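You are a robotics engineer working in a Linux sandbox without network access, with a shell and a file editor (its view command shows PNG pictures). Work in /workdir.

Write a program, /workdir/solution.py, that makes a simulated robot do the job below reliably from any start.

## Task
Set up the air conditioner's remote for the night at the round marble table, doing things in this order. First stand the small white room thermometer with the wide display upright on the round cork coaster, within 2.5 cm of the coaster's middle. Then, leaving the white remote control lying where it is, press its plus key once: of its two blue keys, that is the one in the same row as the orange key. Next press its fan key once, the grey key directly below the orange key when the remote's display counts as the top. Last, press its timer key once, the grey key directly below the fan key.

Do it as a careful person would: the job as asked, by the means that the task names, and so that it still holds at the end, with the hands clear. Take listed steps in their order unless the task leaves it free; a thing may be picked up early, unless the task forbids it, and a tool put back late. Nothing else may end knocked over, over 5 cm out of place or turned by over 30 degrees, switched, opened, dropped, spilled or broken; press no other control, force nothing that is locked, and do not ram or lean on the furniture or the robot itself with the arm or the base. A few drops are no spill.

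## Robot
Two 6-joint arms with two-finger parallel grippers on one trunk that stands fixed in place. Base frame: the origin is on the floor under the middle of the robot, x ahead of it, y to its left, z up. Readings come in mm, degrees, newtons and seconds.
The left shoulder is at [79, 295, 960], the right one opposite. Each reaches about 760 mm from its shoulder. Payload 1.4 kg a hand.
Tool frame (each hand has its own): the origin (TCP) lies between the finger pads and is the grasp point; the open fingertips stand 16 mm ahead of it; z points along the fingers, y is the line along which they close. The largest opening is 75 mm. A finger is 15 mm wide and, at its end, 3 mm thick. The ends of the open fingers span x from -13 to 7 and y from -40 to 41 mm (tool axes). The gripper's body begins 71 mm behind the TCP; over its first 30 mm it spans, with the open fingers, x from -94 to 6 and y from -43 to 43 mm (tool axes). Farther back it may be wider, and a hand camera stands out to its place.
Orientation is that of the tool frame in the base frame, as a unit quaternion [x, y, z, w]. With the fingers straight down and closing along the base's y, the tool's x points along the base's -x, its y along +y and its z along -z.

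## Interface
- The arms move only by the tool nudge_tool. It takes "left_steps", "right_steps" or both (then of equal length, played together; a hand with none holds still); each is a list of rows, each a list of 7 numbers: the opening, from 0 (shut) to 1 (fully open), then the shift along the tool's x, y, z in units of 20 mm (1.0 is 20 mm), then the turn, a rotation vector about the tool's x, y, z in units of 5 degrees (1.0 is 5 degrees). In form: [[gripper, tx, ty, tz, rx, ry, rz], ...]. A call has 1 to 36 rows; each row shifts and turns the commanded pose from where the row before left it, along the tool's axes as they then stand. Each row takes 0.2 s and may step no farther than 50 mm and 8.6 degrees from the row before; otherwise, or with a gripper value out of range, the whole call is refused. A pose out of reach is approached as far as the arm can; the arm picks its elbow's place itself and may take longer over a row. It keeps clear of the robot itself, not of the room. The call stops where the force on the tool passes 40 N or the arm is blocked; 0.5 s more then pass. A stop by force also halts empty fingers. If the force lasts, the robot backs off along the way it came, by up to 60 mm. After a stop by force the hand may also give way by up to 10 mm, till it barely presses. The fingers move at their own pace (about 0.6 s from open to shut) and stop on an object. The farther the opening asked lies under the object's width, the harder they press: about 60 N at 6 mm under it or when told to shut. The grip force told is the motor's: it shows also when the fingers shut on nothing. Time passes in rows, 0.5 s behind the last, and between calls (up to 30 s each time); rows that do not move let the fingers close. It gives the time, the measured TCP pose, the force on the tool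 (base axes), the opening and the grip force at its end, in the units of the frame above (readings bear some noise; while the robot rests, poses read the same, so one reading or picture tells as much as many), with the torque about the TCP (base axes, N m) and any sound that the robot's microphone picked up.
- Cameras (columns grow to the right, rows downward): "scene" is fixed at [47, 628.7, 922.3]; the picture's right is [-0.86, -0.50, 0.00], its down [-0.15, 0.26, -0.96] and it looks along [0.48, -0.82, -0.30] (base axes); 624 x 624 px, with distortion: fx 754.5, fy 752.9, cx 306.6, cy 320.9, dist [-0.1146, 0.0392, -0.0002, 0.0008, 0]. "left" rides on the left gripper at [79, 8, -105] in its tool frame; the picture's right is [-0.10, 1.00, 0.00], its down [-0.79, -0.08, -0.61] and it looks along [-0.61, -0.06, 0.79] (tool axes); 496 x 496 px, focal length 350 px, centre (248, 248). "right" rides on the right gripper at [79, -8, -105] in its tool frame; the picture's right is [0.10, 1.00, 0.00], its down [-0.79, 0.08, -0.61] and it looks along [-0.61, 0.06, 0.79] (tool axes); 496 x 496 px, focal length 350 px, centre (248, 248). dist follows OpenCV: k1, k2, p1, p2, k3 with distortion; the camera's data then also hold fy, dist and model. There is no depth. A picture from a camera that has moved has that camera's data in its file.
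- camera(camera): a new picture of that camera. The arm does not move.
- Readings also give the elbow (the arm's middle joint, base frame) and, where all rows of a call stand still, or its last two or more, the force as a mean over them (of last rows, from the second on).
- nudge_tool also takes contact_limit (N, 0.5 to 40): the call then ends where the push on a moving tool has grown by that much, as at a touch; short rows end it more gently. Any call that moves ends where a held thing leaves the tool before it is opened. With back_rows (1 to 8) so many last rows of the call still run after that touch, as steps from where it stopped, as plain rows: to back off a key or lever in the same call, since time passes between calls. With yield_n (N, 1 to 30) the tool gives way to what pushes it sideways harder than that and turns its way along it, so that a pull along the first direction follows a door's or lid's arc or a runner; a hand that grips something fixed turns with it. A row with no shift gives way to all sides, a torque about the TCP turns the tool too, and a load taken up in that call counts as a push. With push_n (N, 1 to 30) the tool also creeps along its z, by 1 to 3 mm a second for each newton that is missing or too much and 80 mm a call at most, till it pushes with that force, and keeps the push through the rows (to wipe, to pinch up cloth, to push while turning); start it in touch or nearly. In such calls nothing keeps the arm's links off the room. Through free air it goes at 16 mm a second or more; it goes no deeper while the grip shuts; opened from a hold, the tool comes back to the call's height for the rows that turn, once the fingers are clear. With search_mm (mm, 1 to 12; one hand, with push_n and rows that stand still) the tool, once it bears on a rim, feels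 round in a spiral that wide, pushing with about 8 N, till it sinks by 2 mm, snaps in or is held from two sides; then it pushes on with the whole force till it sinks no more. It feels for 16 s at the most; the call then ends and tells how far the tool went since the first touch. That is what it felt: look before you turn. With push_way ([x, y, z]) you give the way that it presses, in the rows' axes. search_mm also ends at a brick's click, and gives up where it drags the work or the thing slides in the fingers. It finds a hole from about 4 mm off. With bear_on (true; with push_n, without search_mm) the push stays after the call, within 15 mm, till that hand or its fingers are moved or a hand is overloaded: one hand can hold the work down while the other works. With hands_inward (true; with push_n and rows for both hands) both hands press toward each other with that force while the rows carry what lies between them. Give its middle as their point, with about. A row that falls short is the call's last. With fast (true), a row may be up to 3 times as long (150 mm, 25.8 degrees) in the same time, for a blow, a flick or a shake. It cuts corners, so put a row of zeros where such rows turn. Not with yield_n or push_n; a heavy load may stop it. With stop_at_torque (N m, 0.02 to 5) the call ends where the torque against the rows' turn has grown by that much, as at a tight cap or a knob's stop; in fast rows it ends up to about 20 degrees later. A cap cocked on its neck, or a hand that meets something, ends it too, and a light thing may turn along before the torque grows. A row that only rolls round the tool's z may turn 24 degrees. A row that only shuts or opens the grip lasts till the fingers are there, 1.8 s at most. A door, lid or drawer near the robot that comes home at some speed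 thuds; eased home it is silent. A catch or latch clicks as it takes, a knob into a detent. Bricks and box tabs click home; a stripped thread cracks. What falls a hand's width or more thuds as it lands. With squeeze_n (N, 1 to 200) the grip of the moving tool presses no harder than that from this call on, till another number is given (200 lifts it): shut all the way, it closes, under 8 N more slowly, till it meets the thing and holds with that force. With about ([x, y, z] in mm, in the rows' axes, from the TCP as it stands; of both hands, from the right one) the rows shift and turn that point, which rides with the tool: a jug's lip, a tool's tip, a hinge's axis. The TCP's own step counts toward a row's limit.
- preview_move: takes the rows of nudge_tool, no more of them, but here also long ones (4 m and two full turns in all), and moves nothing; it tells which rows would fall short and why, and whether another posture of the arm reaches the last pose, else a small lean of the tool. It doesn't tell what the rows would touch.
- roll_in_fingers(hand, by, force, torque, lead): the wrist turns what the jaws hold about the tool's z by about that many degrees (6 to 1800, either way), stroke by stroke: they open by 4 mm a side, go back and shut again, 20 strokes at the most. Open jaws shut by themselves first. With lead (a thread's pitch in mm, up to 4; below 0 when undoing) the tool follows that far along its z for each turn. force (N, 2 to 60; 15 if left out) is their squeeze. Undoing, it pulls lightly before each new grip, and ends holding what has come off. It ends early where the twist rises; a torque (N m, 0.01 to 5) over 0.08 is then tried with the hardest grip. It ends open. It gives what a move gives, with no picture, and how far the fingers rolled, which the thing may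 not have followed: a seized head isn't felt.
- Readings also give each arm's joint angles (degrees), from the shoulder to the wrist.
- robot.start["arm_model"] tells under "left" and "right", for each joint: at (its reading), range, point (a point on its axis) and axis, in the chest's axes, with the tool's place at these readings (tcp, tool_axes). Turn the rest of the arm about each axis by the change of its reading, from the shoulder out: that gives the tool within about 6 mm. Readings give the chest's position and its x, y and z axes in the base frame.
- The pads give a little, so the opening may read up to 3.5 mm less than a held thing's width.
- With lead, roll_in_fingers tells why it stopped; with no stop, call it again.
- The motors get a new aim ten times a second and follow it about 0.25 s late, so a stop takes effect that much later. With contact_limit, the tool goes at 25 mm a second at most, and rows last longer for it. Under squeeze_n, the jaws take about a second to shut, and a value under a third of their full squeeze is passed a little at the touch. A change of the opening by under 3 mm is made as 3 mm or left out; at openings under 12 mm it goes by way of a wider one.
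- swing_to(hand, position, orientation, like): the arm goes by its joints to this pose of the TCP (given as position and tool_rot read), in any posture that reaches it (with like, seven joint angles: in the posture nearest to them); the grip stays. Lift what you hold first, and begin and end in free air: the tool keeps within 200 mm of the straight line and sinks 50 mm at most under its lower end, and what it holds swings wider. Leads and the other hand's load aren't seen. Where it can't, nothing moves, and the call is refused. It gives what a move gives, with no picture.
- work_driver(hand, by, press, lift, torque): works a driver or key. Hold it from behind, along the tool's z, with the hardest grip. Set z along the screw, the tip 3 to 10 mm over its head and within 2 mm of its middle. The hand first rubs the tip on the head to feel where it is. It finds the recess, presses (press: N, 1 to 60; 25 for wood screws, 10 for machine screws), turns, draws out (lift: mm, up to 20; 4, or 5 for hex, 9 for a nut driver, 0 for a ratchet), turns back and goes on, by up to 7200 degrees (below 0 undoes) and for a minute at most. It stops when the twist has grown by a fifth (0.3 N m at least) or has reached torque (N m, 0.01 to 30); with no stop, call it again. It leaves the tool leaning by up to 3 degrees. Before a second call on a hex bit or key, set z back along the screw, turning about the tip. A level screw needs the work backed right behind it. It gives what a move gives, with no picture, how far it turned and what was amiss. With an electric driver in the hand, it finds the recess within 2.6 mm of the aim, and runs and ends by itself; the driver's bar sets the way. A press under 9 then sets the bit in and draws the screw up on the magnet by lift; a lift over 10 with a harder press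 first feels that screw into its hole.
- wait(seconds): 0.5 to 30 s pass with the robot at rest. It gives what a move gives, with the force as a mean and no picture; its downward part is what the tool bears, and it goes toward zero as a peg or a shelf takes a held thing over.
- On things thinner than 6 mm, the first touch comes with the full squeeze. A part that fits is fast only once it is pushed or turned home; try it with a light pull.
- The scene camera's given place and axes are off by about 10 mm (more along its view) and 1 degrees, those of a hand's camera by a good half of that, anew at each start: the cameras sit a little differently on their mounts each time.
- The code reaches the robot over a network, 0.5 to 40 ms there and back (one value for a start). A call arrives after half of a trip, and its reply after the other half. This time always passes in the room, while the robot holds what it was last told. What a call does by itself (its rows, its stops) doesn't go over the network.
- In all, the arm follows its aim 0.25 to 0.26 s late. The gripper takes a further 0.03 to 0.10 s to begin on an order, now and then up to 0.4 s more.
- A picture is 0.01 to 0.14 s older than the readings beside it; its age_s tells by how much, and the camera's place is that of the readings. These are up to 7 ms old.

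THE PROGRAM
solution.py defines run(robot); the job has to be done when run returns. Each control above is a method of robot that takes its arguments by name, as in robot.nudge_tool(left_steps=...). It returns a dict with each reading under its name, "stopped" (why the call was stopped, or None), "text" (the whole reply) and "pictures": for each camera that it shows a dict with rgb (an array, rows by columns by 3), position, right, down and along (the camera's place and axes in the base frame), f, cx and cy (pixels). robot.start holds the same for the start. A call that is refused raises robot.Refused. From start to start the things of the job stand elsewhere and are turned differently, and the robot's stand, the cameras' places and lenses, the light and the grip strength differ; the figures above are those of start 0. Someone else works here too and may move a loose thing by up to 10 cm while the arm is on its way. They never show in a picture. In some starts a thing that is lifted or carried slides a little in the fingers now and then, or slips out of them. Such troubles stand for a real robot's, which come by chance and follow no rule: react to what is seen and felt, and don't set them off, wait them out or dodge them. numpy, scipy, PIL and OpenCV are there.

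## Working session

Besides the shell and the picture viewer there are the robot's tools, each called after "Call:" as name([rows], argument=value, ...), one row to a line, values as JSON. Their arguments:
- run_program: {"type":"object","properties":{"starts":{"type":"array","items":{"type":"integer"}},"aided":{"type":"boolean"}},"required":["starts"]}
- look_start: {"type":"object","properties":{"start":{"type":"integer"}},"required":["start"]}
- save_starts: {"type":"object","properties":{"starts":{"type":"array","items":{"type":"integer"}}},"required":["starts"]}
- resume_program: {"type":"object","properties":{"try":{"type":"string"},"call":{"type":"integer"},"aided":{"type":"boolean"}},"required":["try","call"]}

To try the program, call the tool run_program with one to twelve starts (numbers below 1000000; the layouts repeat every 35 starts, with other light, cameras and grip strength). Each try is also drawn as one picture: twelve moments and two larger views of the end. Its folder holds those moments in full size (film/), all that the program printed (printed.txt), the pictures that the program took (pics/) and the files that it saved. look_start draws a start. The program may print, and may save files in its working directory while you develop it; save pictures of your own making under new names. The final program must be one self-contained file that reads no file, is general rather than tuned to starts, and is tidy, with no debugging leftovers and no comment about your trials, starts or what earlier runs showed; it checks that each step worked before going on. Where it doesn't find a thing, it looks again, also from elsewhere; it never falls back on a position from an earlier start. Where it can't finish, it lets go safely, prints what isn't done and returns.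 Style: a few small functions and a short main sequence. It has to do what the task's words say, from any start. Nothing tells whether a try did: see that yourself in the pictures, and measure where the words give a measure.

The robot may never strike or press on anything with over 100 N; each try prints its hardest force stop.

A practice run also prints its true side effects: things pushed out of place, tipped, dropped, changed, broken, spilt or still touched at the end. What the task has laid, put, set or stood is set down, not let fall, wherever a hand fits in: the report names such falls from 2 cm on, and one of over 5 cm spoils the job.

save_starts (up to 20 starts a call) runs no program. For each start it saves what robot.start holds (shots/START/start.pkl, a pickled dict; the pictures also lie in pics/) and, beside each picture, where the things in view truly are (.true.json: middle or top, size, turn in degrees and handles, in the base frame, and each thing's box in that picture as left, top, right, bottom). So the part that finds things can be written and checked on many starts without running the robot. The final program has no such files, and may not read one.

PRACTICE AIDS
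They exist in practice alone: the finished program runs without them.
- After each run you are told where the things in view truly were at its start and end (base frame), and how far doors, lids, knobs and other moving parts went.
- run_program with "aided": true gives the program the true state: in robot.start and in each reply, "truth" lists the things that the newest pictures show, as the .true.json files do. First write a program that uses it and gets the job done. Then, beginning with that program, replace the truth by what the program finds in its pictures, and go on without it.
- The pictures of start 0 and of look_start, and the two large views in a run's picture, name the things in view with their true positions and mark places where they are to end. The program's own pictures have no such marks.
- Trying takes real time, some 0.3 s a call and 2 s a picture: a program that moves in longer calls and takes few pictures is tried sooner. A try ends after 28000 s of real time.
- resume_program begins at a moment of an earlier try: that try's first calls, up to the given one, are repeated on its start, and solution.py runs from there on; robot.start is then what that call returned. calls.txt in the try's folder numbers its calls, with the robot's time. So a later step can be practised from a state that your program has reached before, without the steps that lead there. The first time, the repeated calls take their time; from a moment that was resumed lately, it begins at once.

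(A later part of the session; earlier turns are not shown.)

Call:
run_program(starts=[25,26,27,28,29,30,31,32,33,34])

```text
start 25: the program ran to its end; ended at 95 s after 79 calls; force stops 0; side effects: none; picture: runs/034_start25/film.png
truly, at the start (base frame, mm): room thermometer middle [268.0, 30.0, 592.0], turned -90.0 degrees; coaster top [506.0, 149.0, 556.0], turned 1.0 degrees; white remote plus key middle [418.0, -79.0, 573.0], slid to -0.0 (shut 0.0, open 1.0); white remote fan key middle [396.0, -45.0, 573.0], slid to -0.0 (shut 0.0, open 1.0); white remote timer key middle [377.0, -46.0, 573.0], slid to -0.0 (shut 0.0, open 1.0); coaster middle [506.0, 149.0, 553.0], turned 1.0 degrees; white remote light key middle [379.0, -81.0, 573.0], slid to -0.0 (shut 0.0, open 1.0); white remote minus key middle [398.0, -80.0, 573.0], slid to -0.0 (shut 0.0, open 1.0); white remote turbo key middle [378.0, -64.0, 573.0], slid to -0.0 (shut 0.0, open 1.0); white remote swing key middle [397.0, -63.0, 573.0], slid to -0.0 (shut 0.0, open 1.0); white remote mode key middle [417.0, -61.0, 573.0], slid to -0.0 (shut 0.0, open 1.0); white remote control middle [397.0, -63.0, 561.0], turned -86.0 degrees; white remote power key middle [416.0, -44.0, 573.0], slid to -0.0 (shut 0.0, open 1.0); white remote battery lid middle [348.0, -66.0, 552.0], slid to 0.0 (shut 0.0, open 54.0); round marble table middle [444.0, -32.0, 275.0], turned -90.0 degrees; remote stand middle [624.0, -112.0, 600.0], turned -90.0 degrees
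truly, at the end (base frame, mm): room thermometer middle [512.0, 148.0, 598.0], turned -19.0 degrees; coaster top [506.0, 149.0, 556.0], turned 1.0 degrees; white remote plus key middle [418.0, -79.0, 573.0], slid to -0.0 (shut 0.0, open 1.0); white remote fan key middle [396.0, -45.0, 573.0], slid to -0.0 (shut 0.0, open 1.0); coaster middle [506.0, 149.0, 553.0], turned 1.0 degrees; white remote light key middle [379.0, -82.0, 573.0], slid to -0.0 (shut 0.0, open 1.0); white remote minus key middle [398.0, -80.0, 573.0], slid to -0.0 (shut 0.0, open 1.0); white remote turbo key middle [378.0, -64.0, 573.0], slid to -0.0 (shut 0.0, open 1.0); white remote swing key middle [397.0, -63.0, 573.0], slid to -0.0 (shut 0.0, open 1.0); white remote mode key middle [417.0, -61.0, 573.0], slid to -0.0 (shut 0.0, open 1.0); white remote control middle [397.0, -63.0, 561.0], turned -86.0 degrees; white remote power key middle [416.0, -44.0, 573.0], slid to -0.0 (shut 0.0, open 1.0); remote stand middle [624.0, -112.0, 600.0], turned -90.0 degrees; round marble table middle [444.0, -32.0, 275.0], turned -90.0 degrees
truly, parts that move: white remote plus key slides from 0 (shut) to 1 (open) mm: -0 at the start, -0 to -0 on the way, -0 at the end; white remote fan key slides from 0 (shut) to 1 (open) mm: -0 at the start, -0 to -0 on the way, -0 at the end; white remote timer key slides from 0 (shut) to 1 (open) mm: -0 at the start, -0 to -0 on the way, -0 at the end; white remote light key slides from 0 (shut) to 1 (open) mm: -0 at the start, -0 to -0 on the way, -0 at the end; white remote minus key slides from 0 (shut) to 1 (open) mm: -0 at the start, -0 to -0 on the way, -0 at the end; white remote turbo key slides from 0 (shut) to 1 (open) mm: -0 at the start, -0 to -0 on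 the way, -0 at the end; white remote swing key slides from 0 (shut) to 1 (open) mm: -0 at the start, -0 to -0 on the way, -0 at the end; white remote mode key slides from 0 (shut) to 1 (open) mm: -0 at the start, -0 to -0 on the way, -0 at the end

start 26: the program ran to its end; ended at 95 s after 81 calls; force stops 0; side effects: none; picture: runs/034_start26/film.png
truly, at the start (base frame, mm): room thermometer middle [370.0, 54.0, 592.0], turned -90.0 degrees; coaster top [614.0, 23.0, 556.0], turned -153.0 degrees; white remote plus key middle [468.0, -129.0, 573.0], slid to -0.0 (shut 0.0, open 1.0); white remote fan key middle [446.0, -95.0, 573.0], slid to -0.0 (shut 0.0, open 1.0); white remote timer key middle [427.0, -96.0, 573.0], slid to -0.0 (shut 0.0, open 1.0); white remote light key middle [429.0, -132.0, 573.0], slid to -0.0 (shut 0.0, open 1.0); white remote minus key middle [448.0, -130.0, 573.0], slid to -0.0 (shut 0.0, open 1.0); white remote turbo key middle [428.0, -114.0, 573.0], slid to -0.0 (shut 0.0, open 1.0); white remote swing key middle [447.0, -113.0, 573.0], slid to -0.0 (shut 0.0, open 1.0); white remote mode key middle [467.0, -111.0, 573.0], slid to -0.0 (shut 0.0, open 1.0); white remote power key middle [466.0, -94.0, 573.0], slid to -0.0 (shut 0.0, open 1.0); white remote control middle [447.0, -113.0, 561.0], turned -86.0 degrees; coaster middle [614.0, 23.0, 553.0], turned -153.0 degrees; remote stand middle [674.0, -162.0, 600.0], turned -90.0 degrees; round marble table middle [494.0, -82.0, 275.0], turned -90.0 degrees
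truly, at the end (base frame, mm): room thermometer middle [618.0, 19.0, 598.0], turned -28.0 degrees; coaster top [614.0, 23.0, 556.0], turned -153.0 degrees; white remote plus key middle [468.0, -129.0, 573.0], slid to -0.0 (shut 0.0, open 1.0); white remote fan key middle [446.0, -95.0, 573.0], slid to -0.0 (shut 0.0, open 1.0); white remote timer key middle [427.0, -96.0, 573.0], slid to -0.0 (shut 0.0, open 1.0); white remote light key middle [429.0, -132.0, 573.0], slid to -0.0 (shut 0.0, open 1.0); white remote minus key middle [448.0, -130.0, 573.0], slid to -0.0 (shut 0.0, open 1.0); white remote turbo key middle [428.0, -114.0, 573.0], slid to -0.0 (shut 0.0, open 1.0); white remote swing key middle [447.0, -113.0, 573.0], slid to -0.0 (shut 0.0, open 1.0); white remote mode key middle [467.0, -111.0, 573.0], slid to -0.0 (shut 0.0, open 1.0); white remote control middle [447.0, -113.0, 561.0], turned -86.0 degrees; white remote power key middle [466.0, -94.0, 573.0], slid to -0.0 (shut 0.0, open 1.0); remote stand middle [674.0, -162.0, 600.0], turned -90.0 degrees; round marble table middle [494.0, -82.0, 275.0], turned -90.0 degrees
truly, parts that move: white remote plus key slides from 0 (shut) to 1 (open) mm: -0 at the start, -0 to -0 on the way, -0 at the end; white remote fan key slides from 0 (shut) to 1 (open) mm: -0 at the start, -0 to -0 on the way, -0 at the end; white remote timer key slides from 0 (shut) to 1 (open) mm: -0 at the start, -0 to -0 on the way, -0 at the end; white remote light key slides from 0 (shut) to 1 (open) mm: -0 at the start, -0 to -0 on the way, -0 at the end; white remote minus key slides from 0 (shut) to 1 (open) mm: -0 at the start, -0 to -0 on the way, -0 at the end; white remote turbo key slides from 0 (shut) to 1 (open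) mm: -0 at the start, -0 to -0 on the way, -0 at the end; white remote swing key slides from 0 (shut) to 1 (open) mm: -0 at the start, -0 to -0 on the way, -0 at the end; white remote mode key slides from 0 (shut) to 1 (open) mm: -0 at the start, -0 to -0 on the way, -0 at the end

start 27: the program ran to its end; ended at 93 s after 80 calls; force stops 0; side effects: none; picture: runs/034_start27/film.png
truly, at the start (base frame, mm): room thermometer middle [455.0, 83.0, 592.0], turned -90.0 degrees; coaster top [608.0, 38.0, 556.0], turned 163.0 degrees; white remote plus key middle [468.0, -79.0, 573.0], slid to -0.0 (shut 0.0, open 1.0); white remote fan key middle [446.0, -45.0, 573.0], slid to -0.0 (shut 0.0, open 1.0); white remote timer key middle [427.0, -46.0, 573.0], slid to -0.0 (shut 0.0, open 1.0); white remote power key middle [466.0, -44.0, 573.0], slid to -0.0 (shut 0.0, open 1.0); white remote turbo key middle [428.0, -64.0, 573.0], slid to -0.0 (shut 0.0, open 1.0); white remote swing key middle [447.0, -63.0, 573.0], slid to -0.0 (shut 0.0, open 1.0); white remote mode key middle [467.0, -61.0, 573.0], slid to -0.0 (shut 0.0, open 1.0); white remote light key middle [429.0, -82.0, 573.0], slid to -0.0 (shut 0.0, open 1.0); white remote control middle [447.0, -63.0, 561.0], turned -86.0 degrees; white remote minus key middle [448.0, -80.0, 573.0], slid to -0.0 (shut 0.0, open 1.0); white remote battery lid middle [398.0, -66.0, 552.0], slid to 0.0 (shut 0.0, open 54.0); coaster middle [608.0, 38.0, 553.0], turned 163.0 degrees; round marble table middle [494.0, -32.0, 275.0], turned -90.0 degrees; remote stand middle [674.0, -112.0, 600.0], turned -90.0 degrees
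truly, at the end (base frame, mm): room thermometer middle [613.0, 35.0, 598.0], turned -30.0 degrees; coaster top [608.0, 38.0, 556.0], turned 164.0 degrees; white remote plus key middle [468.0, -79.0, 573.0], slid to -0.0 (shut 0.0, open 1.0); white remote fan key middle [446.0, -45.0, 573.0], slid to -0.0 (shut 0.0, open 1.0); white remote timer key middle [427.0, -47.0, 573.0], slid to -0.0 (shut 0.0, open 1.0); white remote light key middle [429.0, -82.0, 573.0], slid to -0.0 (shut 0.0, open 1.0); white remote minus key middle [448.0, -80.0, 573.0], slid to -0.0 (shut 0.0, open 1.0); white remote turbo key middle [428.0, -64.0, 573.0], slid to -0.0 (shut 0.0, open 1.0); white remote swing key middle [447.0, -63.0, 573.0], slid to -0.0 (shut 0.0, open 1.0); white remote mode key middle [467.0, -61.0, 573.0], slid to -0.0 (shut 0.0, open 1.0); white remote battery lid middle [398.0, -66.0, 552.0], slid to 0.0 (shut 0.0, open 54.0); white remote control middle [447.0, -63.0, 561.0], turned -86.0 degrees; white remote power key middle [466.0, -44.0, 573.0], slid to -0.0 (shut 0.0, open 1.0); remote stand middle [674.0, -112.0, 600.0], turned -90.0 degrees; coaster middle [608.0, 38.0, 553.0], turned 164.0 degrees
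truly, parts that move: white remote plus key slides from 0 (shut) to 1 (open) mm: -0 at the start, -0 to -0 on the way, -0 at the end; white remote fan key slides from 0 (shut) to 1 (open) mm: -0 at the start, -0 to -0 on the way, -0 at the end; white remote timer key slides from 0 (shut) to 1 (open) mm: -0 at the start, -0 to -0 on the way, -0 at the end; white remote power key slides from 0 (shut) to 1 (open) mm: -0 at the start, -0 to -0 on the way, -0 at the end; white remote turbo key slides from 0 (shut) to 1 (open) mm: -0 at the start, -0 to -0 on the way, -0 at the end; white remote swing key slides from 0 (shut) to 1 (open) mm: -0 at the start, -0 to -0 on the way, -0 at the end; white remote mode key slides from 0 (shut) to 1 (open) mm: -0 at the start, -0 to -0 on the way, -0 at the end; white remote light key slides from 0 (shut) to 1 (open) mm: -0 at the start, -0 to -0 on the way, -0 at the end

start 28: the program ran to its end; ended at 95 s after 79 calls; force stops 0; side effects: none; picture: runs/034_start28/film.png
truly, at the start (base frame, mm): room thermometer middle [373.0, 112.0, 592.0], turned -90.0 degrees; coaster top [532.0, 186.0, 556.0], turned 99.0 degrees; white remote plus key middle [468.0, -29.0, 573.0], slid to -0.0 (shut 0.0, open 1.0); white remote fan key middle [446.0, 5.0, 573.0], slid to -0.0 (shut 0.0, open 1.0); white remote timer key middle [427.0, 4.0, 573.0], slid to -0.0 (shut 0.0, open 1.0); white remote light key middle [429.0, -32.0, 573.0], slid to -0.0 (shut 0.0, open 1.0); white remote minus key middle [448.0, -30.0, 573.0], slid to -0.0 (shut 0.0, open 1.0); white remote turbo key middle [428.0, -14.0, 573.0], slid to -0.0 (shut 0.0, open 1.0); white remote swing key middle [447.0, -13.0, 573.0], slid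 to -0.0 (shut 0.0, open 1.0); white remote mode key middle [467.0, -11.0, 573.0], slid to -0.0 (shut 0.0, open 1.0); white remote control middle [447.0, -13.0, 561.0], turned -86.0 degrees; white remote power key middle [466.0, 6.0, 573.0], slid to -0.0 (shut 0.0, open 1.0); coaster middle [532.0, 186.0, 553.0], turned 99.0 degrees; remote stand middle [674.0, -62.0, 600.0], turned -90.0 degrees; round marble table middle [495.0, 18.0, 275.0], turned -90.0 degrees
truly, at the end (base frame, mm): room thermometer middle [537.0, 188.0, 598.0], turned -11.0 degrees; coaster top [533.0, 186.0, 556.0], turned 99.0 degrees; white remote plus key middle [468.0, -29.0, 573.0], slid to -0.0 (shut 0.0, open 1.0); white remote fan key middle [446.0, 5.0, 573.0], slid to -0.0 (shut 0.0, open 1.0); coaster middle [533.0, 186.0, 553.0], turned 99.0 degrees; white remote light key middle [429.0, -32.0, 573.0], slid to -0.0 (shut 0.0, open 1.0); white remote minus key middle [448.0, -30.0, 573.0], slid to -0.0 (shut 0.0, open 1.0); white remote turbo key middle [428.0, -14.0, 573.0], slid to -0.0 (shut 0.0, open 1.0); white remote swing key middle [447.0, -13.0, 573.0], slid to -0.0 (shut 0.0, open 1.0); white remote mode key middle [467.0, -11.0, 573.0], slid to -0.0 (shut 0.0, open 1.0); white remote power key middle [466.0, 6.0, 573.0], slid to -0.0 (shut 0.0, open 1.0); white remote control middle [447.0, -13.0, 561.0], turned -86.0 degrees
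truly, parts that move: white remote plus key slides from 0 (shut) to 1 (open) mm: -0 at the start, -0 to -0 on the way, -0 at the end; white remote fan key slides from 0 (shut) to 1 (open) mm: -0 at the start, -0 to -0 on the way, -0 at the end; white remote timer key slides from 0 (shut) to 1 (open) mm: -0 at the start, -0 to -0 on the way, -0 at the end; white remote light key slides from 0 (shut) to 1 (open) mm: -0 at the start, -0 to -0 on the way, -0 at the end; white remote minus key slides from 0 (shut) to 1 (open) mm: -0 at the start, -0 to -0 on the way, -0 at the end; white remote turbo key slides from 0 (shut) to 1 (open) mm: -0 at the start, -0 to -0 on the way, -0 at the end; white remote swing key slides from 0 (shut) to 1 (open) mm: -0 at the start, -0 to -0 on the way, -0 at the end; white remote mode key slides from 0 (shut) to 1 (open) mm: -0 at the start, -0 to -0 on the way, -0 at the end

start 29: the program ran to its end; ended at 136 s after 118 calls; force stops 0; side effects: none; picture: runs/034_start29/film.png
truly, at the start (base frame, mm): room thermometer middle [281.0, 5.0, 592.0], turned -90.0 degrees; coaster top [581.0, 116.0, 556.0], turned -84.0 degrees; white remote plus key middle [418.0, -129.0, 573.0], slid to -0.0 (shut 0.0, open 1.0); white remote fan key middle [396.0, -95.0, 573.0], slid to -0.0 (shut 0.0, open 1.0); white remote timer key middle [377.0, -96.0, 573.0], slid to -0.0 (shut 0.0, open 1.0); white remote light key middle [379.0, -131.0, 573.0], slid to -0.0 (shut 0.0, open 1.0); white remote minus key middle [398.0, -130.0, 573.0], slid to -0.0 (shut 0.0, open 1.0); white remote turbo key middle [378.0, -114.0, 573.0], slid to -0.0 (shut 0.0, open 1.0); white remote swing key middle [397.0, -113.0,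 573.0], slid to -0.0 (shut 0.0, open 1.0); white remote mode key middle [417.0, -111.0, 573.0], slid to -0.0 (shut 0.0, open 1.0); coaster middle [581.0, 116.0, 553.0], turned -84.0 degrees; white remote power key middle [416.0, -94.0, 573.0], slid to -0.0 (shut 0.0, open 1.0); white remote control middle [397.0, -113.0, 561.0], turned -86.0 degrees; round marble table middle [444.0, -82.0, 275.0], turned -90.0 degrees; remote stand middle [624.0, -162.0, 600.0], turned -90.0 degrees
truly, at the end (base frame, mm): room thermometer middle [573.0, 114.0, 598.0], turned -18.0 degrees; coaster top [582.0, 116.0, 556.0], turned -83.0 degrees; white remote plus key middle [418.0, -129.0, 573.0], slid to -0.0 (shut 0.0, open 1.0); white remote fan key middle [396.0, -95.0, 573.0], slid to -0.0 (shut 0.0, open 1.0); white remote timer key middle [377.0, -96.0, 573.0], slid to -0.0 (shut 0.0, open 1.0); white remote light key middle [379.0, -132.0, 573.0], slid to -0.0 (shut 0.0, open 1.0); white remote minus key middle [398.0, -130.0, 573.0], slid to -0.0 (shut 0.0, open 1.0); white remote turbo key middle [378.0, -114.0, 573.0], slid to -0.0 (shut 0.0, open 1.0); white remote swing key middle [397.0, -113.0, 573.0], slid to -0.0 (shut 0.0, open 1.0); white remote mode key middle [417.0, -111.0, 573.0], slid to -0.0 (shut 0.0, open 1.0); white remote control middle [397.0, -113.0, 561.0], turned -86.0 degrees; white remote power key middle [416.0, -94.0, 573.0], slid to -0.0 (shut 0.0, open 1.0); coaster middle [582.0, 116.0, 553.0], turned -83.0 degrees; remote stand middle [624.0, -162.0, 600.0], turned -90.0 degrees; round marble table middle [444.0, -82.0, 275.0], turned -90.0 degrees
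truly, parts that move: white remote plus key slides from 0 (shut) to 1 (open) mm: -0 at the start, -0 to -0 on the way, -0 at the end; white remote fan key slides from 0 (shut) to 1 (open) mm: -0 at the start, -0 to -0 on the way, -0 at the end; white remote timer key slides from 0 (shut) to 1 (open) mm: -0 at the start, -0 to -0 on the way, -0 at the end; white remote light key slides from 0 (shut) to 1 (open) mm: -0 at the start, -0 to -0 on the way, -0 at the end; white remote minus key slides from 0 (shut) to 1 (open) mm: -0 at the start, -0 to -0 on the way, -0 at the end; white remote turbo key slides from 0 (shut) to 1 (open) mm: -0 at the start, -0 to -0 on the way, -0 at the end; white remote swing key slides from 0 (shut) to 1 (open) mm: -0 at the start, -0 to -0 on the way, -0 at the end; white remote mode key slides from 0 (shut) to 1 (open) mm: -0 at the start, -0 to -0 on the way, -0 at the end
Starting over: the thermometer hangs too low in the fingers.
Starting over: the thermometer hangs too low in the fingers.

start 30: the program ran to its end; ended at 96 s after 79 calls; force stops 0; side effects: none; picture: runs/034_start30/film.png
truly, at the start (base frame, mm): room thermometer middle [374.0, 173.0, 592.0], turned -90.0 degrees; coaster top [615.0, 71.0, 556.0], turned -2.0 degrees; white remote plus key middle [468.0, -29.0, 573.0], slid to -0.0 (shut 0.0, open 1.0); white remote fan key middle [446.0, 5.0, 573.0], slid to -0.0 (shut 0.0, open 1.0); white remote timer key middle [427.0, 4.0, 573.0], slid to -0.0 (shut 0.0, open 1.0); white remote light key middle [429.0, -31.0, 573.0], slid to -0.0 (shut 0.0, open 1.0); white remote minus key middle [448.0, -30.0, 573.0], slid to -0.0 (shut 0.0, open 1.0); white remote turbo key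 middle [428.0, -14.0, 573.0], slid to -0.0 (shut 0.0, open 1.0); white remote swing key middle [447.0, -13.0, 573.0], slid to -0.0 (shut 0.0, open 1.0); white remote mode key middle [467.0, -11.0, 573.0], slid to -0.0 (shut 0.0, open 1.0); white remote power key middle [466.0, 6.0, 573.0], slid to -0.0 (shut 0.0, open 1.0); white remote control middle [447.0, -13.0, 561.0], turned -86.0 degrees; coaster middle [615.0, 71.0, 553.0], turned -2.0 degrees; round marble table middle [495.0, 18.0, 275.0], turned -90.0 degrees; remote stand middle [675.0, -62.0, 600.0], turned -90.0 degrees
truly, at the end (base frame, mm): room thermometer middle [617.0, 69.0, 598.0], turned -24.0 degrees; coaster top [615.0, 71.0, 556.0], turned -2.0 degrees; white remote plus key middle [468.0, -29.0, 573.0], slid to -0.0 (shut 0.0, open 1.0); white remote fan key middle [446.0, 5.0, 573.0], slid to -0.0 (shut 0.0, open 1.0); white remote timer key middle [427.0, 4.0, 573.0], slid to -0.0 (shut 0.0, open 1.0); white remote light key middle [429.0, -31.0, 573.0], slid to -0.0 (shut 0.0, open 1.0); white remote minus key middle [448.0, -30.0, 573.0], slid to -0.0 (shut 0.0, open 1.0); white remote turbo key middle [428.0, -14.0, 573.0], slid to -0.0 (shut 0.0, open 1.0); white remote swing key middle [447.0, -13.0, 573.0], slid to -0.0 (shut 0.0, open 1.0); white remote power key middle [466.0, 6.0, 573.0], slid to -0.0 (shut 0.0, open 1.0); white remote mode key middle [467.0, -11.0, 573.0], slid to -0.0 (shut 0.0, open 1.0); white remote control middle [447.0, -12.0, 561.0], turned -86.0 degrees; coaster middle [615.0, 71.0, 553.0], turned -2.0 degrees
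truly, parts that move: white remote plus key slides from 0 (shut) to 1 (open) mm: -0 at the start, -0 to -0 on the way, -0 at the end; white remote fan key slides from 0 (shut) to 1 (open) mm: -0 at the start, -0 to -0 on the way, -0 at the end; white remote timer key slides from 0 (shut) to 1 (open) mm: -0 at the start, -0 to -0 on the way, -0 at the end; white remote light key slides from 0 (shut) to 1 (open) mm: -0 at the start, -0 to -0 on the way, -0 at the end; white remote minus key slides from 0 (shut) to 1 (open) mm: -0 at the start, -0 to -0 on the way, -0 at the end; white remote turbo key slides from 0 (shut) to 1 (open) mm: -0 at the start, -0 to -0 on the way, -0 at the end; white remote swing key slides from 0 (shut) to 1 (open) mm: -0 at the start, -0 to -0 on the way, -0 at the end; white remote mode key slides from 0 (shut) to 1 (open) mm: -0 at the start, -0 to -0 on the way, -0 at the end

start 31: the program ran to its end; ended at 100 s after 84 calls; force stops 0; side effects: none; picture: runs/034_start31/film.png
truly, at the start (base frame, mm): room thermometer middle [409.0, 92.0, 592.0], turned -90.0 degrees; coaster top [603.0, 45.0, 556.0], turned -23.0 degrees; white remote plus key middle [468.0, -129.0, 573.0], slid to -0.0 (shut 0.0, open 1.0); white remote fan key middle [446.0, -95.0, 573.0], slid to -0.0 (shut 0.0, open 1.0); white remote timer key middle [427.0, -96.0, 573.0], slid to -0.0 (shut 0.0, open 1.0); white remote light key middle [429.0, -132.0, 573.0], slid to -0.0 (shut 0.0, open 1.0); white remote minus key middle [448.0, -130.0, 573.0], slid to -0.0 (shut 0.0, open 1.0); white remote turbo key middle [428.0, -114.0, 573.0], slid to -0.0 (shut 0.0, open 1.0); white remote swing key middle [447.0, -113.0, 573.0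], slid to -0.0 (shut 0.0, open 1.0); white remote mode key middle [467.0, -111.0, 573.0], slid to -0.0 (shut 0.0, open 1.0); white remote control middle [447.0, -113.0, 561.0], turned -86.0 degrees; white remote power key middle [466.0, -94.0, 573.0], slid to -0.0 (shut 0.0, open 1.0); white remote battery lid middle [398.0, -116.0, 552.0], slid to 0.0 (shut 0.0, open 54.0); coaster middle [603.0, 45.0, 553.0], turned -23.0 degrees; remote stand middle [674.0, -162.0, 600.0], turned -90.0 degrees; round marble table middle [494.0, -82.0, 275.0], turned -90.0 degrees
truly, at the end (base frame, mm): room thermometer middle [607.0, 46.0, 598.0], turned -25.0 degrees; coaster top [603.0, 45.0, 556.0], turned -23.0 degrees; white remote plus key middle [468.0, -129.0, 573.0], slid to -0.0 (shut 0.0, open 1.0); white remote fan key middle [446.0, -95.0, 573.0], slid to -0.0 (shut 0.0, open 1.0); white remote timer key middle [427.0, -96.0, 573.0], slid to -0.0 (shut 0.0, open 1.0); white remote light key middle [429.0, -132.0, 573.0], slid to -0.0 (shut 0.0, open 1.0); white remote minus key middle [448.0, -130.0, 573.0], slid to -0.0 (shut 0.0, open 1.0); white remote turbo key middle [428.0, -114.0, 573.0], slid to -0.0 (shut 0.0, open 1.0); white remote swing key middle [447.0, -113.0, 573.0], slid to -0.0 (shut 0.0, open 1.0); white remote mode key middle [467.0, -111.0, 573.0], slid to -0.0 (shut 0.0, open 1.0); white remote control middle [447.0, -113.0, 561.0], turned -86.0 degrees; white remote battery lid middle [398.0, -116.0, 552.0], slid to 0.0 (shut 0.0, open 54.0); white remote power key middle [466.0, -94.0, 573.0], slid to -0.0 (shut 0.0, open 1.0); remote stand middle [674.0, -162.0, 600.0], turned -90.0 degrees; round marble table middle [494.0, -82.0, 275.0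], turned -90.0 degrees; coaster middle [603.0, 45.0, 553.0], turned -23.0 degrees
truly, parts that move: white remote plus key slides from 0 (shut) to 1 (open) mm: -0 at the start, -0 to -0 on the way, -0 at the end; white remote fan key slides from 0 (shut) to 1 (open) mm: -0 at the start, -0 to -0 on the way, -0 at the end; white remote timer key slides from 0 (shut) to 1 (open) mm: -0 at the start, -0 to -0 on the way, -0 at the end; white remote light key slides from 0 (shut) to 1 (open) mm: -0 at the start, -0 to -0 on the way, -0 at the end; white remote minus key slides from 0 (shut) to 1 (open) mm: -0 at the start, -0 to -0 on the way, -0 at the end; white remote turbo key slides from 0 (shut) to 1 (open) mm: -0 at the start, -0 to -0 on the way, -0 at the end; white remote swing key slides from 0 (shut) to 1 (open) mm: -0 at the start, -0 to -0 on the way, -0 at the end; white remote mode key slides from 0 (shut) to 1 (open) mm: -0 at the start, -0 to -0 on the way, -0 at the end

start 32: the program ran to its end; ended at 93 s after 77 calls; force stops 0; side effects: none; picture: runs/034_start32/film.png
truly, at the start (base frame, mm): room thermometer middle [491.0, 6.0, 592.0], turned -90.0 degrees; coaster top [659.0, 2.0, 556.0], turned 81.0 degrees; white remote plus key middle [468.0, -129.0, 573.0], slid to -0.0 (shut 0.0, open 1.0); white remote fan key middle [446.0, -95.0, 573.0], slid to -0.0 (shut 0.0, open 1.0); white remote timer key middle [427.0, -96.0, 573.0], slid to -0.0 (shut 0.0, open 1.0); white remote light key middle [429.0, -132.0, 573.0], slid to -0.0 (shut 0.0, open 1.0); white remote turbo key middle [428.0, -114.0, 573.0], slid to -0.0 (shut 0.0, open 1.0); white remote minus key middle [448.0, -130.0, 573.0], slid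 to -0.0 (shut 0.0, open 1.0); white remote battery lid middle [398.0, -116.0, 552.0], slid to 0.0 (shut 0.0, open 54.0); white remote swing key middle [447.0, -113.0, 573.0], slid to -0.0 (shut 0.0, open 1.0); white remote mode key middle [467.0, -111.0, 573.0], slid to -0.0 (shut 0.0, open 1.0); white remote control middle [447.0, -113.0, 561.0], turned -86.0 degrees; white remote power key middle [466.0, -94.0, 573.0], slid to -0.0 (shut 0.0, open 1.0); round marble table middle [494.0, -82.0, 275.0], turned -90.0 degrees; coaster middle [659.0, 2.0, 553.0], turned 81.0 degrees; remote stand middle [674.0, -162.0, 600.0], turned -90.0 degrees
truly, at the end (base frame, mm): room thermometer middle [657.0, 4.0, 598.0], turned -27.0 degrees; coaster top [659.0, 2.0, 556.0], turned 81.0 degrees; white remote plus key middle [468.0, -129.0, 573.0], slid to -0.0 (shut 0.0, open 1.0); white remote fan key middle [446.0, -95.0, 573.0], slid to -0.0 (shut 0.0, open 1.0); white remote timer key middle [427.0, -97.0, 573.0], slid to -0.0 (shut 0.0, open 1.0); white remote light key middle [429.0, -132.0, 573.0], slid to -0.0 (shut 0.0, open 1.0); white remote minus key middle [448.0, -130.0, 573.0], slid to -0.0 (shut 0.0, open 1.0); white remote turbo key middle [428.0, -114.0, 573.0], slid to -0.0 (shut 0.0, open 1.0); white remote swing key middle [447.0, -113.0, 573.0], slid to -0.0 (shut 0.0, open 1.0); white remote mode key middle [467.0, -111.0, 573.0], slid to -0.0 (shut 0.0, open 1.0); white remote control middle [447.0, -113.0, 561.0], turned -86.0 degrees; white remote battery lid middle [398.0, -116.0, 552.0], slid to 0.0 (shut 0.0, open 54.0); white remote power key middle [466.0, -94.0, 573.0], slid to -0.0 (shut 0.0, open 1.0); remote stand middle [674.0, -162.0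, 600.0], turned -90.0 degrees; round marble table middle [494.0, -82.0, 275.0], turned -90.0 degrees
truly, parts that move: white remote plus key slides from 0 (shut) to 1 (open) mm: -0 at the start, -0 to -0 on the way, -0 at the end; white remote fan key slides from 0 (shut) to 1 (open) mm: -0 at the start, -0 to -0 on the way, -0 at the end; white remote timer key slides from 0 (shut) to 1 (open) mm: -0 at the start, -0 to -0 on the way, -0 at the end; white remote light key slides from 0 (shut) to 1 (open) mm: -0 at the start, -0 to -0 on the way, -0 at the end; white remote turbo key slides from 0 (shut) to 1 (open) mm: -0 at the start, -0 to -0 on the way, -0 at the end; white remote minus key slides from 0 (shut) to 1 (open) mm: -0 at the start, -0 to -0 on the way, -0 at the end; white remote battery lid slides from 0 (shut) to 54 (open) mm: 0 at the start, 0 to 0 on the way, 0 at the end; white remote swing key slides from 0 (shut) to 1 (open) mm: -0 at the start, -0 to -0 on the way, -0 at the end

start 33: the program ran to its end; ended at 92 s after 77 calls; force stops 0; side effects: none; picture: runs/034_start33/film.png
truly, at the start (base frame, mm): room thermometer middle [441.0, 100.0, 592.0], turned -90.0 degrees; coaster top [622.0, 87.0, 556.0], turned -50.0 degrees; white remote plus key middle [468.0, -79.0, 573.0], slid to -0.0 (shut 0.0, open 1.0); white remote fan key middle [446.0, -45.0, 573.0], slid to -0.0 (shut 0.0, open 1.0); white remote timer key middle [427.0, -46.0, 573.0], slid to -0.0 (shut 0.0, open 1.0); white remote light key middle [429.0, -82.0, 573.0], slid to -0.0 (shut 0.0, open 1.0); white remote turbo key middle [428.0, -64.0, 573.0], slid to -0.0 (shut 0.0, open 1.0); white remote minus key middle [448.0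, -80.0, 573.0], slid to -0.0 (shut 0.0, open 1.0); white remote swing key middle [447.0, -63.0, 573.0], slid to -0.0 (shut 0.0, open 1.0); white remote mode key middle [467.0, -61.0, 573.0], slid to -0.0 (shut 0.0, open 1.0); white remote power key middle [466.0, -44.0, 573.0], slid to -0.0 (shut 0.0, open 1.0); white remote control middle [447.0, -63.0, 561.0], turned -86.0 degrees; round marble table middle [494.0, -32.0, 275.0], turned -90.0 degrees; coaster middle [622.0, 87.0, 553.0], turned -50.0 degrees; remote stand middle [674.0, -112.0, 600.0], turned -90.0 degrees
truly, at the end (base frame, mm): room thermometer middle [623.0, 89.0, 598.0], turned -15.0 degrees; coaster top [622.0, 87.0, 556.0], turned -50.0 degrees; white remote plus key middle [468.0, -79.0, 573.0], slid to -0.0 (shut 0.0, open 1.0); white remote fan key middle [446.0, -45.0, 573.0], slid to -0.0 (shut 0.0, open 1.0); white remote timer key middle [427.0, -46.0, 573.0], slid to -0.0 (shut 0.0, open 1.0); white remote light key middle [429.0, -82.0, 573.0], slid to -0.0 (shut 0.0, open 1.0); white remote minus key middle [448.0, -80.0, 573.0], slid to -0.0 (shut 0.0, open 1.0); white remote turbo key middle [428.0, -64.0, 573.0], slid to -0.0 (shut 0.0, open 1.0); white remote swing key middle [447.0, -63.0, 573.0], slid to -0.0 (shut 0.0, open 1.0); white remote mode key middle [467.0, -61.0, 573.0], slid to -0.0 (shut 0.0, open 1.0); white remote control middle [447.0, -63.0, 561.0], turned -86.0 degrees; white remote power key middle [466.0, -44.0, 573.0], slid to -0.0 (shut 0.0, open 1.0); coaster middle [622.0, 87.0, 553.0], turned -50.0 degrees; remote stand middle [674.0, -112.0, 600.0], turned -90.0 degrees
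truly, parts that move: white remote plus key slides from 0 (shut) to 1 (open) mm: -0 at the start, -0 to -0 on the way, -0 at the end; white remote fan key slides from 0 (shut) to 1 (open) mm: -0 at the start, -0 to -0 on the way, -0 at the end; white remote timer key slides from 0 (shut) to 1 (open) mm: -0 at the start, -0 to -0 on the way, -0 at the end; white remote light key slides from 0 (shut) to 1 (open) mm: -0 at the start, -0 to -0 on the way, -0 at the end; white remote turbo key slides from 0 (shut) to 1 (open) mm: -0 at the start, -0 to -0 on the way, -0 at the end; white remote minus key slides from 0 (shut) to 1 (open) mm: -0 at the start, -0 to -0 on the way, -0 at the end; white remote swing key slides from 0 (shut) to 1 (open) mm: -0 at the start, -0 to -0 on the way, -0 at the end; white remote mode key slides from 0 (shut) to 1 (open) mm: -0 at the start, -0 to -0 on the way, -0 at the end

start 34: the program ran to its end; ended at 136 s after 101 calls; force stops 0; side effects: none; picture: runs/034_start34/film.png
truly, at the start (base frame, mm): room thermometer middle [529.0, 54.0, 592.0], turned -90.0 degrees; coaster top [687.0, 77.0, 556.0], turned 23.0 degrees; white remote plus key middle [468.0, -79.0, 573.0], slid to -0.0 (shut 0.0, open 1.0); white remote fan key middle [446.0, -45.0, 573.0], slid to -0.0 (shut 0.0, open 1.0); white remote timer key middle [427.0, -46.0, 573.0], slid to -0.0 (shut 0.0, open 1.0); white remote light key middle [429.0, -82.0, 573.0], slid to -0.0 (shut 0.0, open 1.0); white remote turbo key middle [428.0, -64.0, 573.0], slid to -0.0 (shut 0.0, open 1.0); white remote minus key middle [448.0, -80.0, 573.0], slid to -0.0 (shut 0.0, open 1.0); white remote swing key middle [447.0, -63.0, 573.0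], slid to -0.0 (shut 0.0, open 1.0); white remote mode key middle [467.0, -61.0, 573.0], slid to -0.0 (shut 0.0, open 1.0); white remote power key middle [466.0, -44.0, 573.0], slid to -0.0 (shut 0.0, open 1.0); white remote control middle [447.0, -63.0, 561.0], turned -86.0 degrees; round marble table middle [494.0, -32.0, 275.0], turned -90.0 degrees; remote stand middle [674.0, -112.0, 600.0], turned -90.0 degrees; coaster middle [687.0, 77.0, 553.0], turned 23.0 degrees
truly, at the end (base frame, mm): room thermometer middle [680.0, 77.0, 598.0], turned -17.0 degrees; coaster top [687.0, 77.0, 556.0], turned 23.0 degrees; white remote plus key middle [468.0, -79.0, 573.0], slid to -0.0 (shut 0.0, open 1.0); white remote fan key middle [446.0, -45.0, 573.0], slid to -0.0 (shut 0.0, open 1.0); white remote timer key middle [427.0, -46.0, 573.0], slid to -0.0 (shut 0.0, open 1.0); white remote light key middle [429.0, -82.0, 573.0], slid to -0.0 (shut 0.0, open 1.0); white remote minus key middle [448.0, -80.0, 573.0], slid to -0.0 (shut 0.0, open 1.0); white remote turbo key middle [428.0, -64.0, 573.0], slid to -0.0 (shut 0.0, open 1.0); white remote swing key middle [447.0, -63.0, 573.0], slid to -0.0 (shut 0.0, open 1.0); white remote mode key middle [467.0, -61.0, 573.0], slid to -0.0 (shut 0.0, open 1.0); white remote control middle [447.0, -63.0, 561.0], turned -86.0 degrees; white remote power key middle [466.0, -44.0, 573.0], slid to -0.0 (shut 0.0, open 1.0); remote stand middle [674.0, -112.0, 600.0], turned -90.0 degrees
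truly, parts that move: white remote plus key slides from 0 (shut) to 1 (open) mm: -0 at the start, -0 to -0 on the way, -0 at the end; white remote fan key slides from 0 (shut) to 1 (open) mm: -0 at the start, -0 to -0 on the way, -0 at the end; white remote timer key slides from 0 (shut) to 1 (open) mm: -0 at the start, -0 to -0 on the way, -0 at the end; white remote light key slides from 0 (shut) to 1 (open) mm: -0 at the start, -0 to -0 on the way, -0 at the end; white remote turbo key slides from 0 (shut) to 1 (open) mm: -0 at the start, -0 to -0 on the way, -0 at the end; white remote minus key slides from 0 (shut) to 1 (open) mm: -0 at the start, -0 to -0 on the way, -0 at the end; white remote swing key slides from 0 (shut) to 1 (open) mm: -0 at the start, -0 to -0 on the way, -0 at the end; white remote mode key slides from 0 (shut) to 1 (open) mm: -0 at the start, -0 to -0 on the way, -0 at the end
Starting over: the thermometer is no longer where it was.
Starting over: the left arm can't get there.
```

```bash
cd /workdir; ls runs/034_start25/pics | tail -24 | tr '\n' ' '; echo; tail -32 runs/034_start25/calls.txt | tr '\n' ';'; echo; cat runs/034_*/printed.txt; ls runs/034_start34/pics | grep png | tr '\n' ' '; cat runs/034_start34/calls.txt | head -50 | tr '\n' ';'
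```

```text
059_right.json 059_right.png 062_right.json 062_right.png 064_right.json 064_right.png 066_right.json 066_right.png 071_right.json 071_right.png 073_right.json 073_right.png 076_right.json 076_right.png 078_right.json 078_right.png 083_right.json 083_right.png 085_right.json 085_right.png 088_right.json 088_right.png 090_right.json 090_right.png 
48 56.6 s nudge_tool;49 57.8 s nudge_tool;50 57.8 s camera;51 60.2 s nudge_tool;52 60.2 s camera;53 61.8 s nudge_tool;54 61.8 s camera;55 63.2 s nudge_tool;56 63.2 s camera;57 67.3 s nudge_tool;58 68.6 s nudge_tool;59 69.8 s nudge_tool;60 69.8 s camera;61 71.9 s nudge_tool;62 71.9 s camera;63 73.8 s nudge_tool;64 73.8 s camera;65 75.2 s nudge_tool;66 75.2 s camera;67 79.0 s nudge_tool;68 80.1 s nudge_tool;69 81.3 s nudge_tool;70 81.3 s camera;71 83.5 s nudge_tool;72 83.6 s camera;73 85.5 s nudge_tool;74 85.5 s camera;75 86.9 s nudge_tool;76 87.0 s camera;77 90.8 s nudge_tool;78 92.5 s nudge_tool;79 95.2 s nudge_tool;
Starting over: the thermometer hangs too low in the fingers.
Starting over: the thermometer hangs too low in the fingers.
Starting over: the thermometer is no longer where it was.
Starting over: the left arm can't get there.
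000_left.png 000_right.png 000_scene.png 001_left.png 002_right.png 006_left.png 009_left.png 012_left.png 015_left.png 017_left.png 022_left.png 025_left.png 028_left.png 031_left.png 034_left.png 038_left.png 044_left.png 046_left.png 048_left.png 051_left.png 053_left.png 063_left.png 066_left.png 068_left.png 071_left.png 073_left.png 076_left.png 078_left.png 082_right.png 087_right.png 089_right.png 091_right.png 094_right.png 099_right.png 101_right.png 103_right.png 105_right.png 110_right.png 112_right.png 114_right.png 117_right.png 1 0.1 s camera;2 0.9 s camera;3 3.6 s nudge_tool;4 5.2 s nudge_tool;5 5.2 s camera;6 7.1 s preview_move;7 10.1 s nudge_tool;8 10.1 s camera;9 11.9 s nudge_tool;10 11.9 s camera;11 13.7 s nudge_tool;12 14.7 s nudge_tool;13 14.7 s camera;14 16.2 s nudge_tool;15 16.2 s camera;16 18.9 s nudge_tool;17 20.0 s nudge_tool;18 22.9 s nudge_tool;19 22.9 s camera;20 26.5 s nudge_tool;21 26.5 s camera;22 28.5 s preview_move;23 31.2 s nudge_tool;24 31.2 s camera;25 33.4 s nudge_tool;26 33.5 s camera;27 35.5 s nudge_tool;28 36.4 s nudge_tool;29 36.4 s camera;30 38.2 s nudge_tool;31 39.1 s nudge_tool;32 39.1 s camera;33 41.2 s nudge_tool;34 42.5 s nudge_tool;35 43.6 s nudge_tool;36 44.7 s nudge_tool;37 44.8 s camera;38 46.9 s nudge_tool;39 46.9 s camera;40 49.0 s nudge_tool;41 49.0 s camera;42 50.9 s nudge_tool;43 50.9 s camera;44 52.7 s nudge_tool;45 52.7 s camera;46 54.1 s nudge_tool;47 54.8 s nudge_tool;48 55.9 s nudge_tool;49 57.8 s nudge_tool;50 59.3 s nudge_tool;
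```

View /workdir/runs/034_start34/film.png

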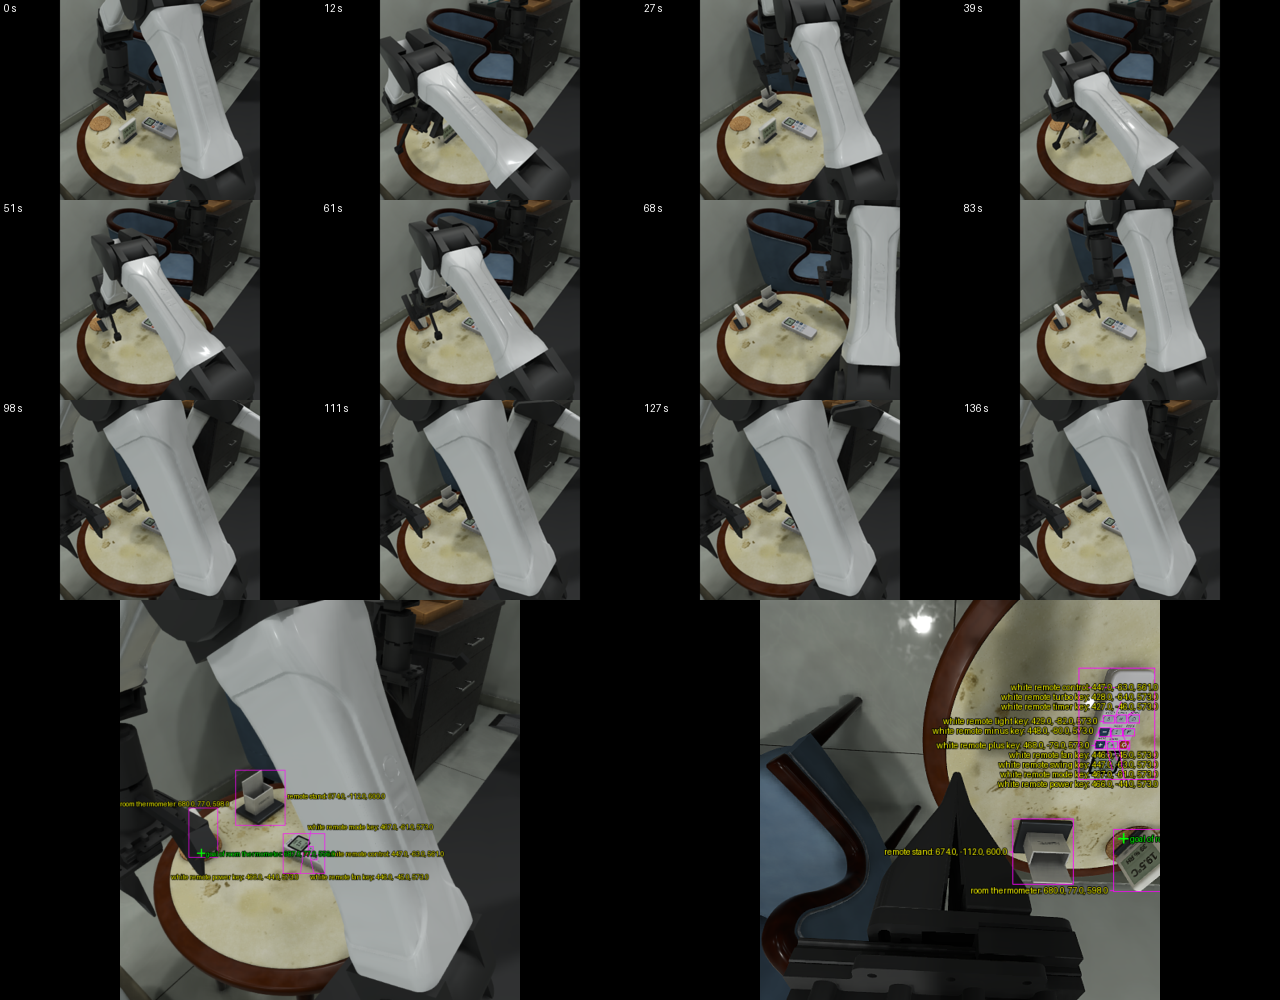

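View /workdir/runs/034_start29/film.png

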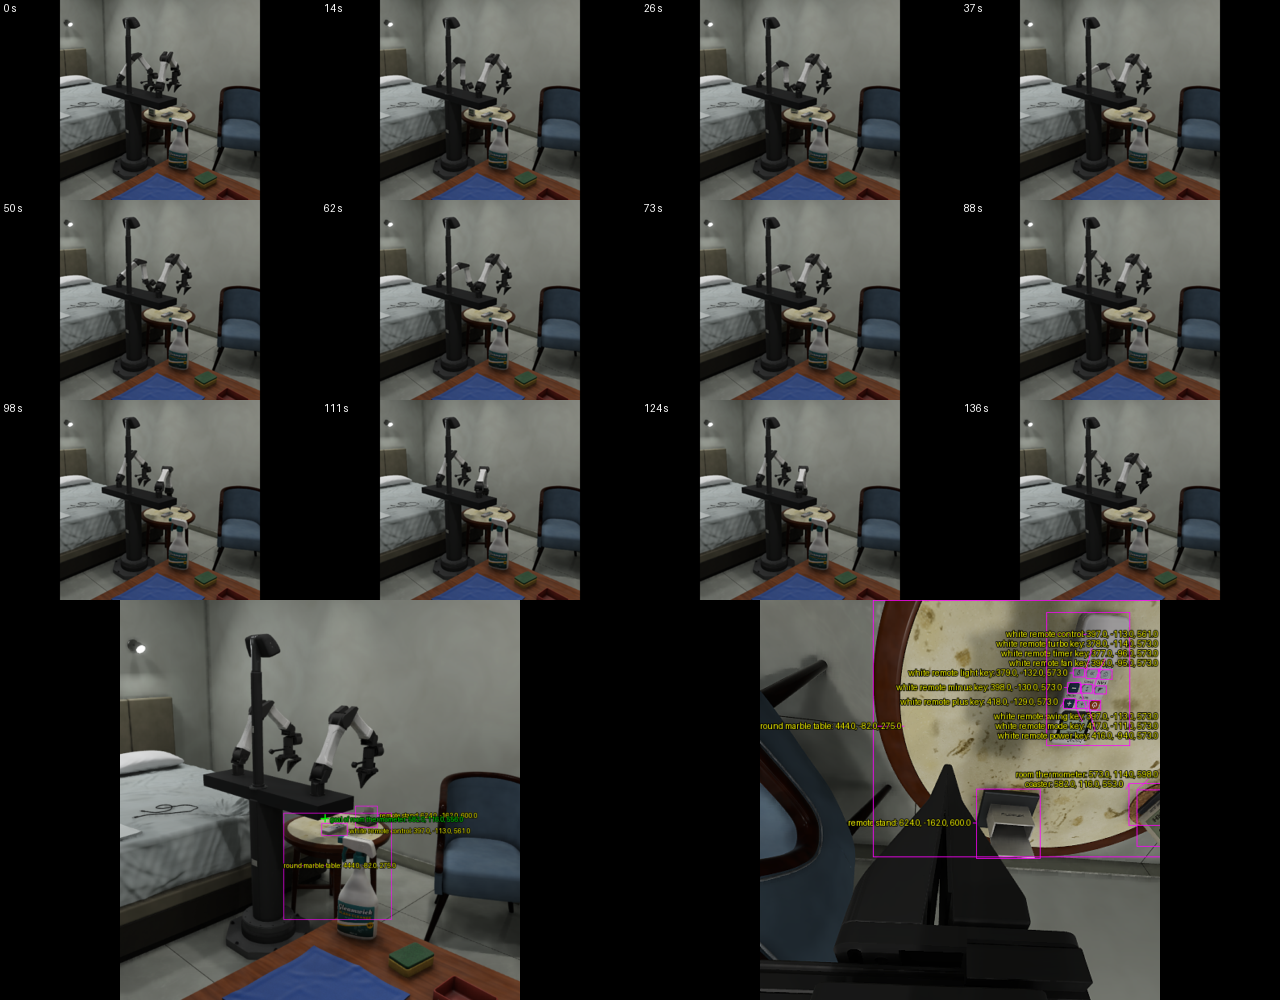

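```bash
cd /workdir; cat > chk.py <<'E'
import sys,glob,os,json,numpy as np
from PIL import Image,ImageDraw
runs=sorted(glob.glob(f'runs/{sys.argv[1]}_*'),key=lambda s:int(s.split('start')[1]))
tiles=[]
for r in runs:
    ix=sorted(int(os.path.basename(f)[:3]) for f in glob.glob(r+'/pics/*_right.png'))
    last=[a for a,b in zip(ix,ix[1:]+[999]) if b-a>=5][-3:]
    for i,k in zip(last,('plus','fan','timer')):
        im=Image.open(f'{r}/pics/{i:03d}_right.png').crop((140,90,350,290)); ImageDraw.Draw(im).text((2,2),f"{r.split('start')[1]} {k}",fill=(255,0,255)); tiles.append(im)
W=Image.new('RGB',(210*6,200*((len(tiles)+5)//6)))
for i,t in enumerate(tiles): W.paste(t,(210*(i%6),200*(i//6)))
W.save('pics/keys.png')
E
python3 chk.py 034
python3 - <<'E'
import glob,os
from PIL import Image,ImageDraw
for s in (29,34):
    fs=sorted(glob.glob(f'/workdir/runs/034_start{s}/pics/*_left.png'))[2:]
    n=7; W=Image.new('RGB',(200*n,200*((len(fs)+n-1)//n)))
    for i,f in enumerate(fs):
        im=Image.open(f).resize((200,200)); ImageDraw.Draw(im).text((2,2),os.path.basename(f)[:3],fill=(255,0,255)); W.paste(im,(200*(i%n),200*(i//n)))
    W.save(f'/workdir/pics/left{s}.png')
E
```

```text
(no output)
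```

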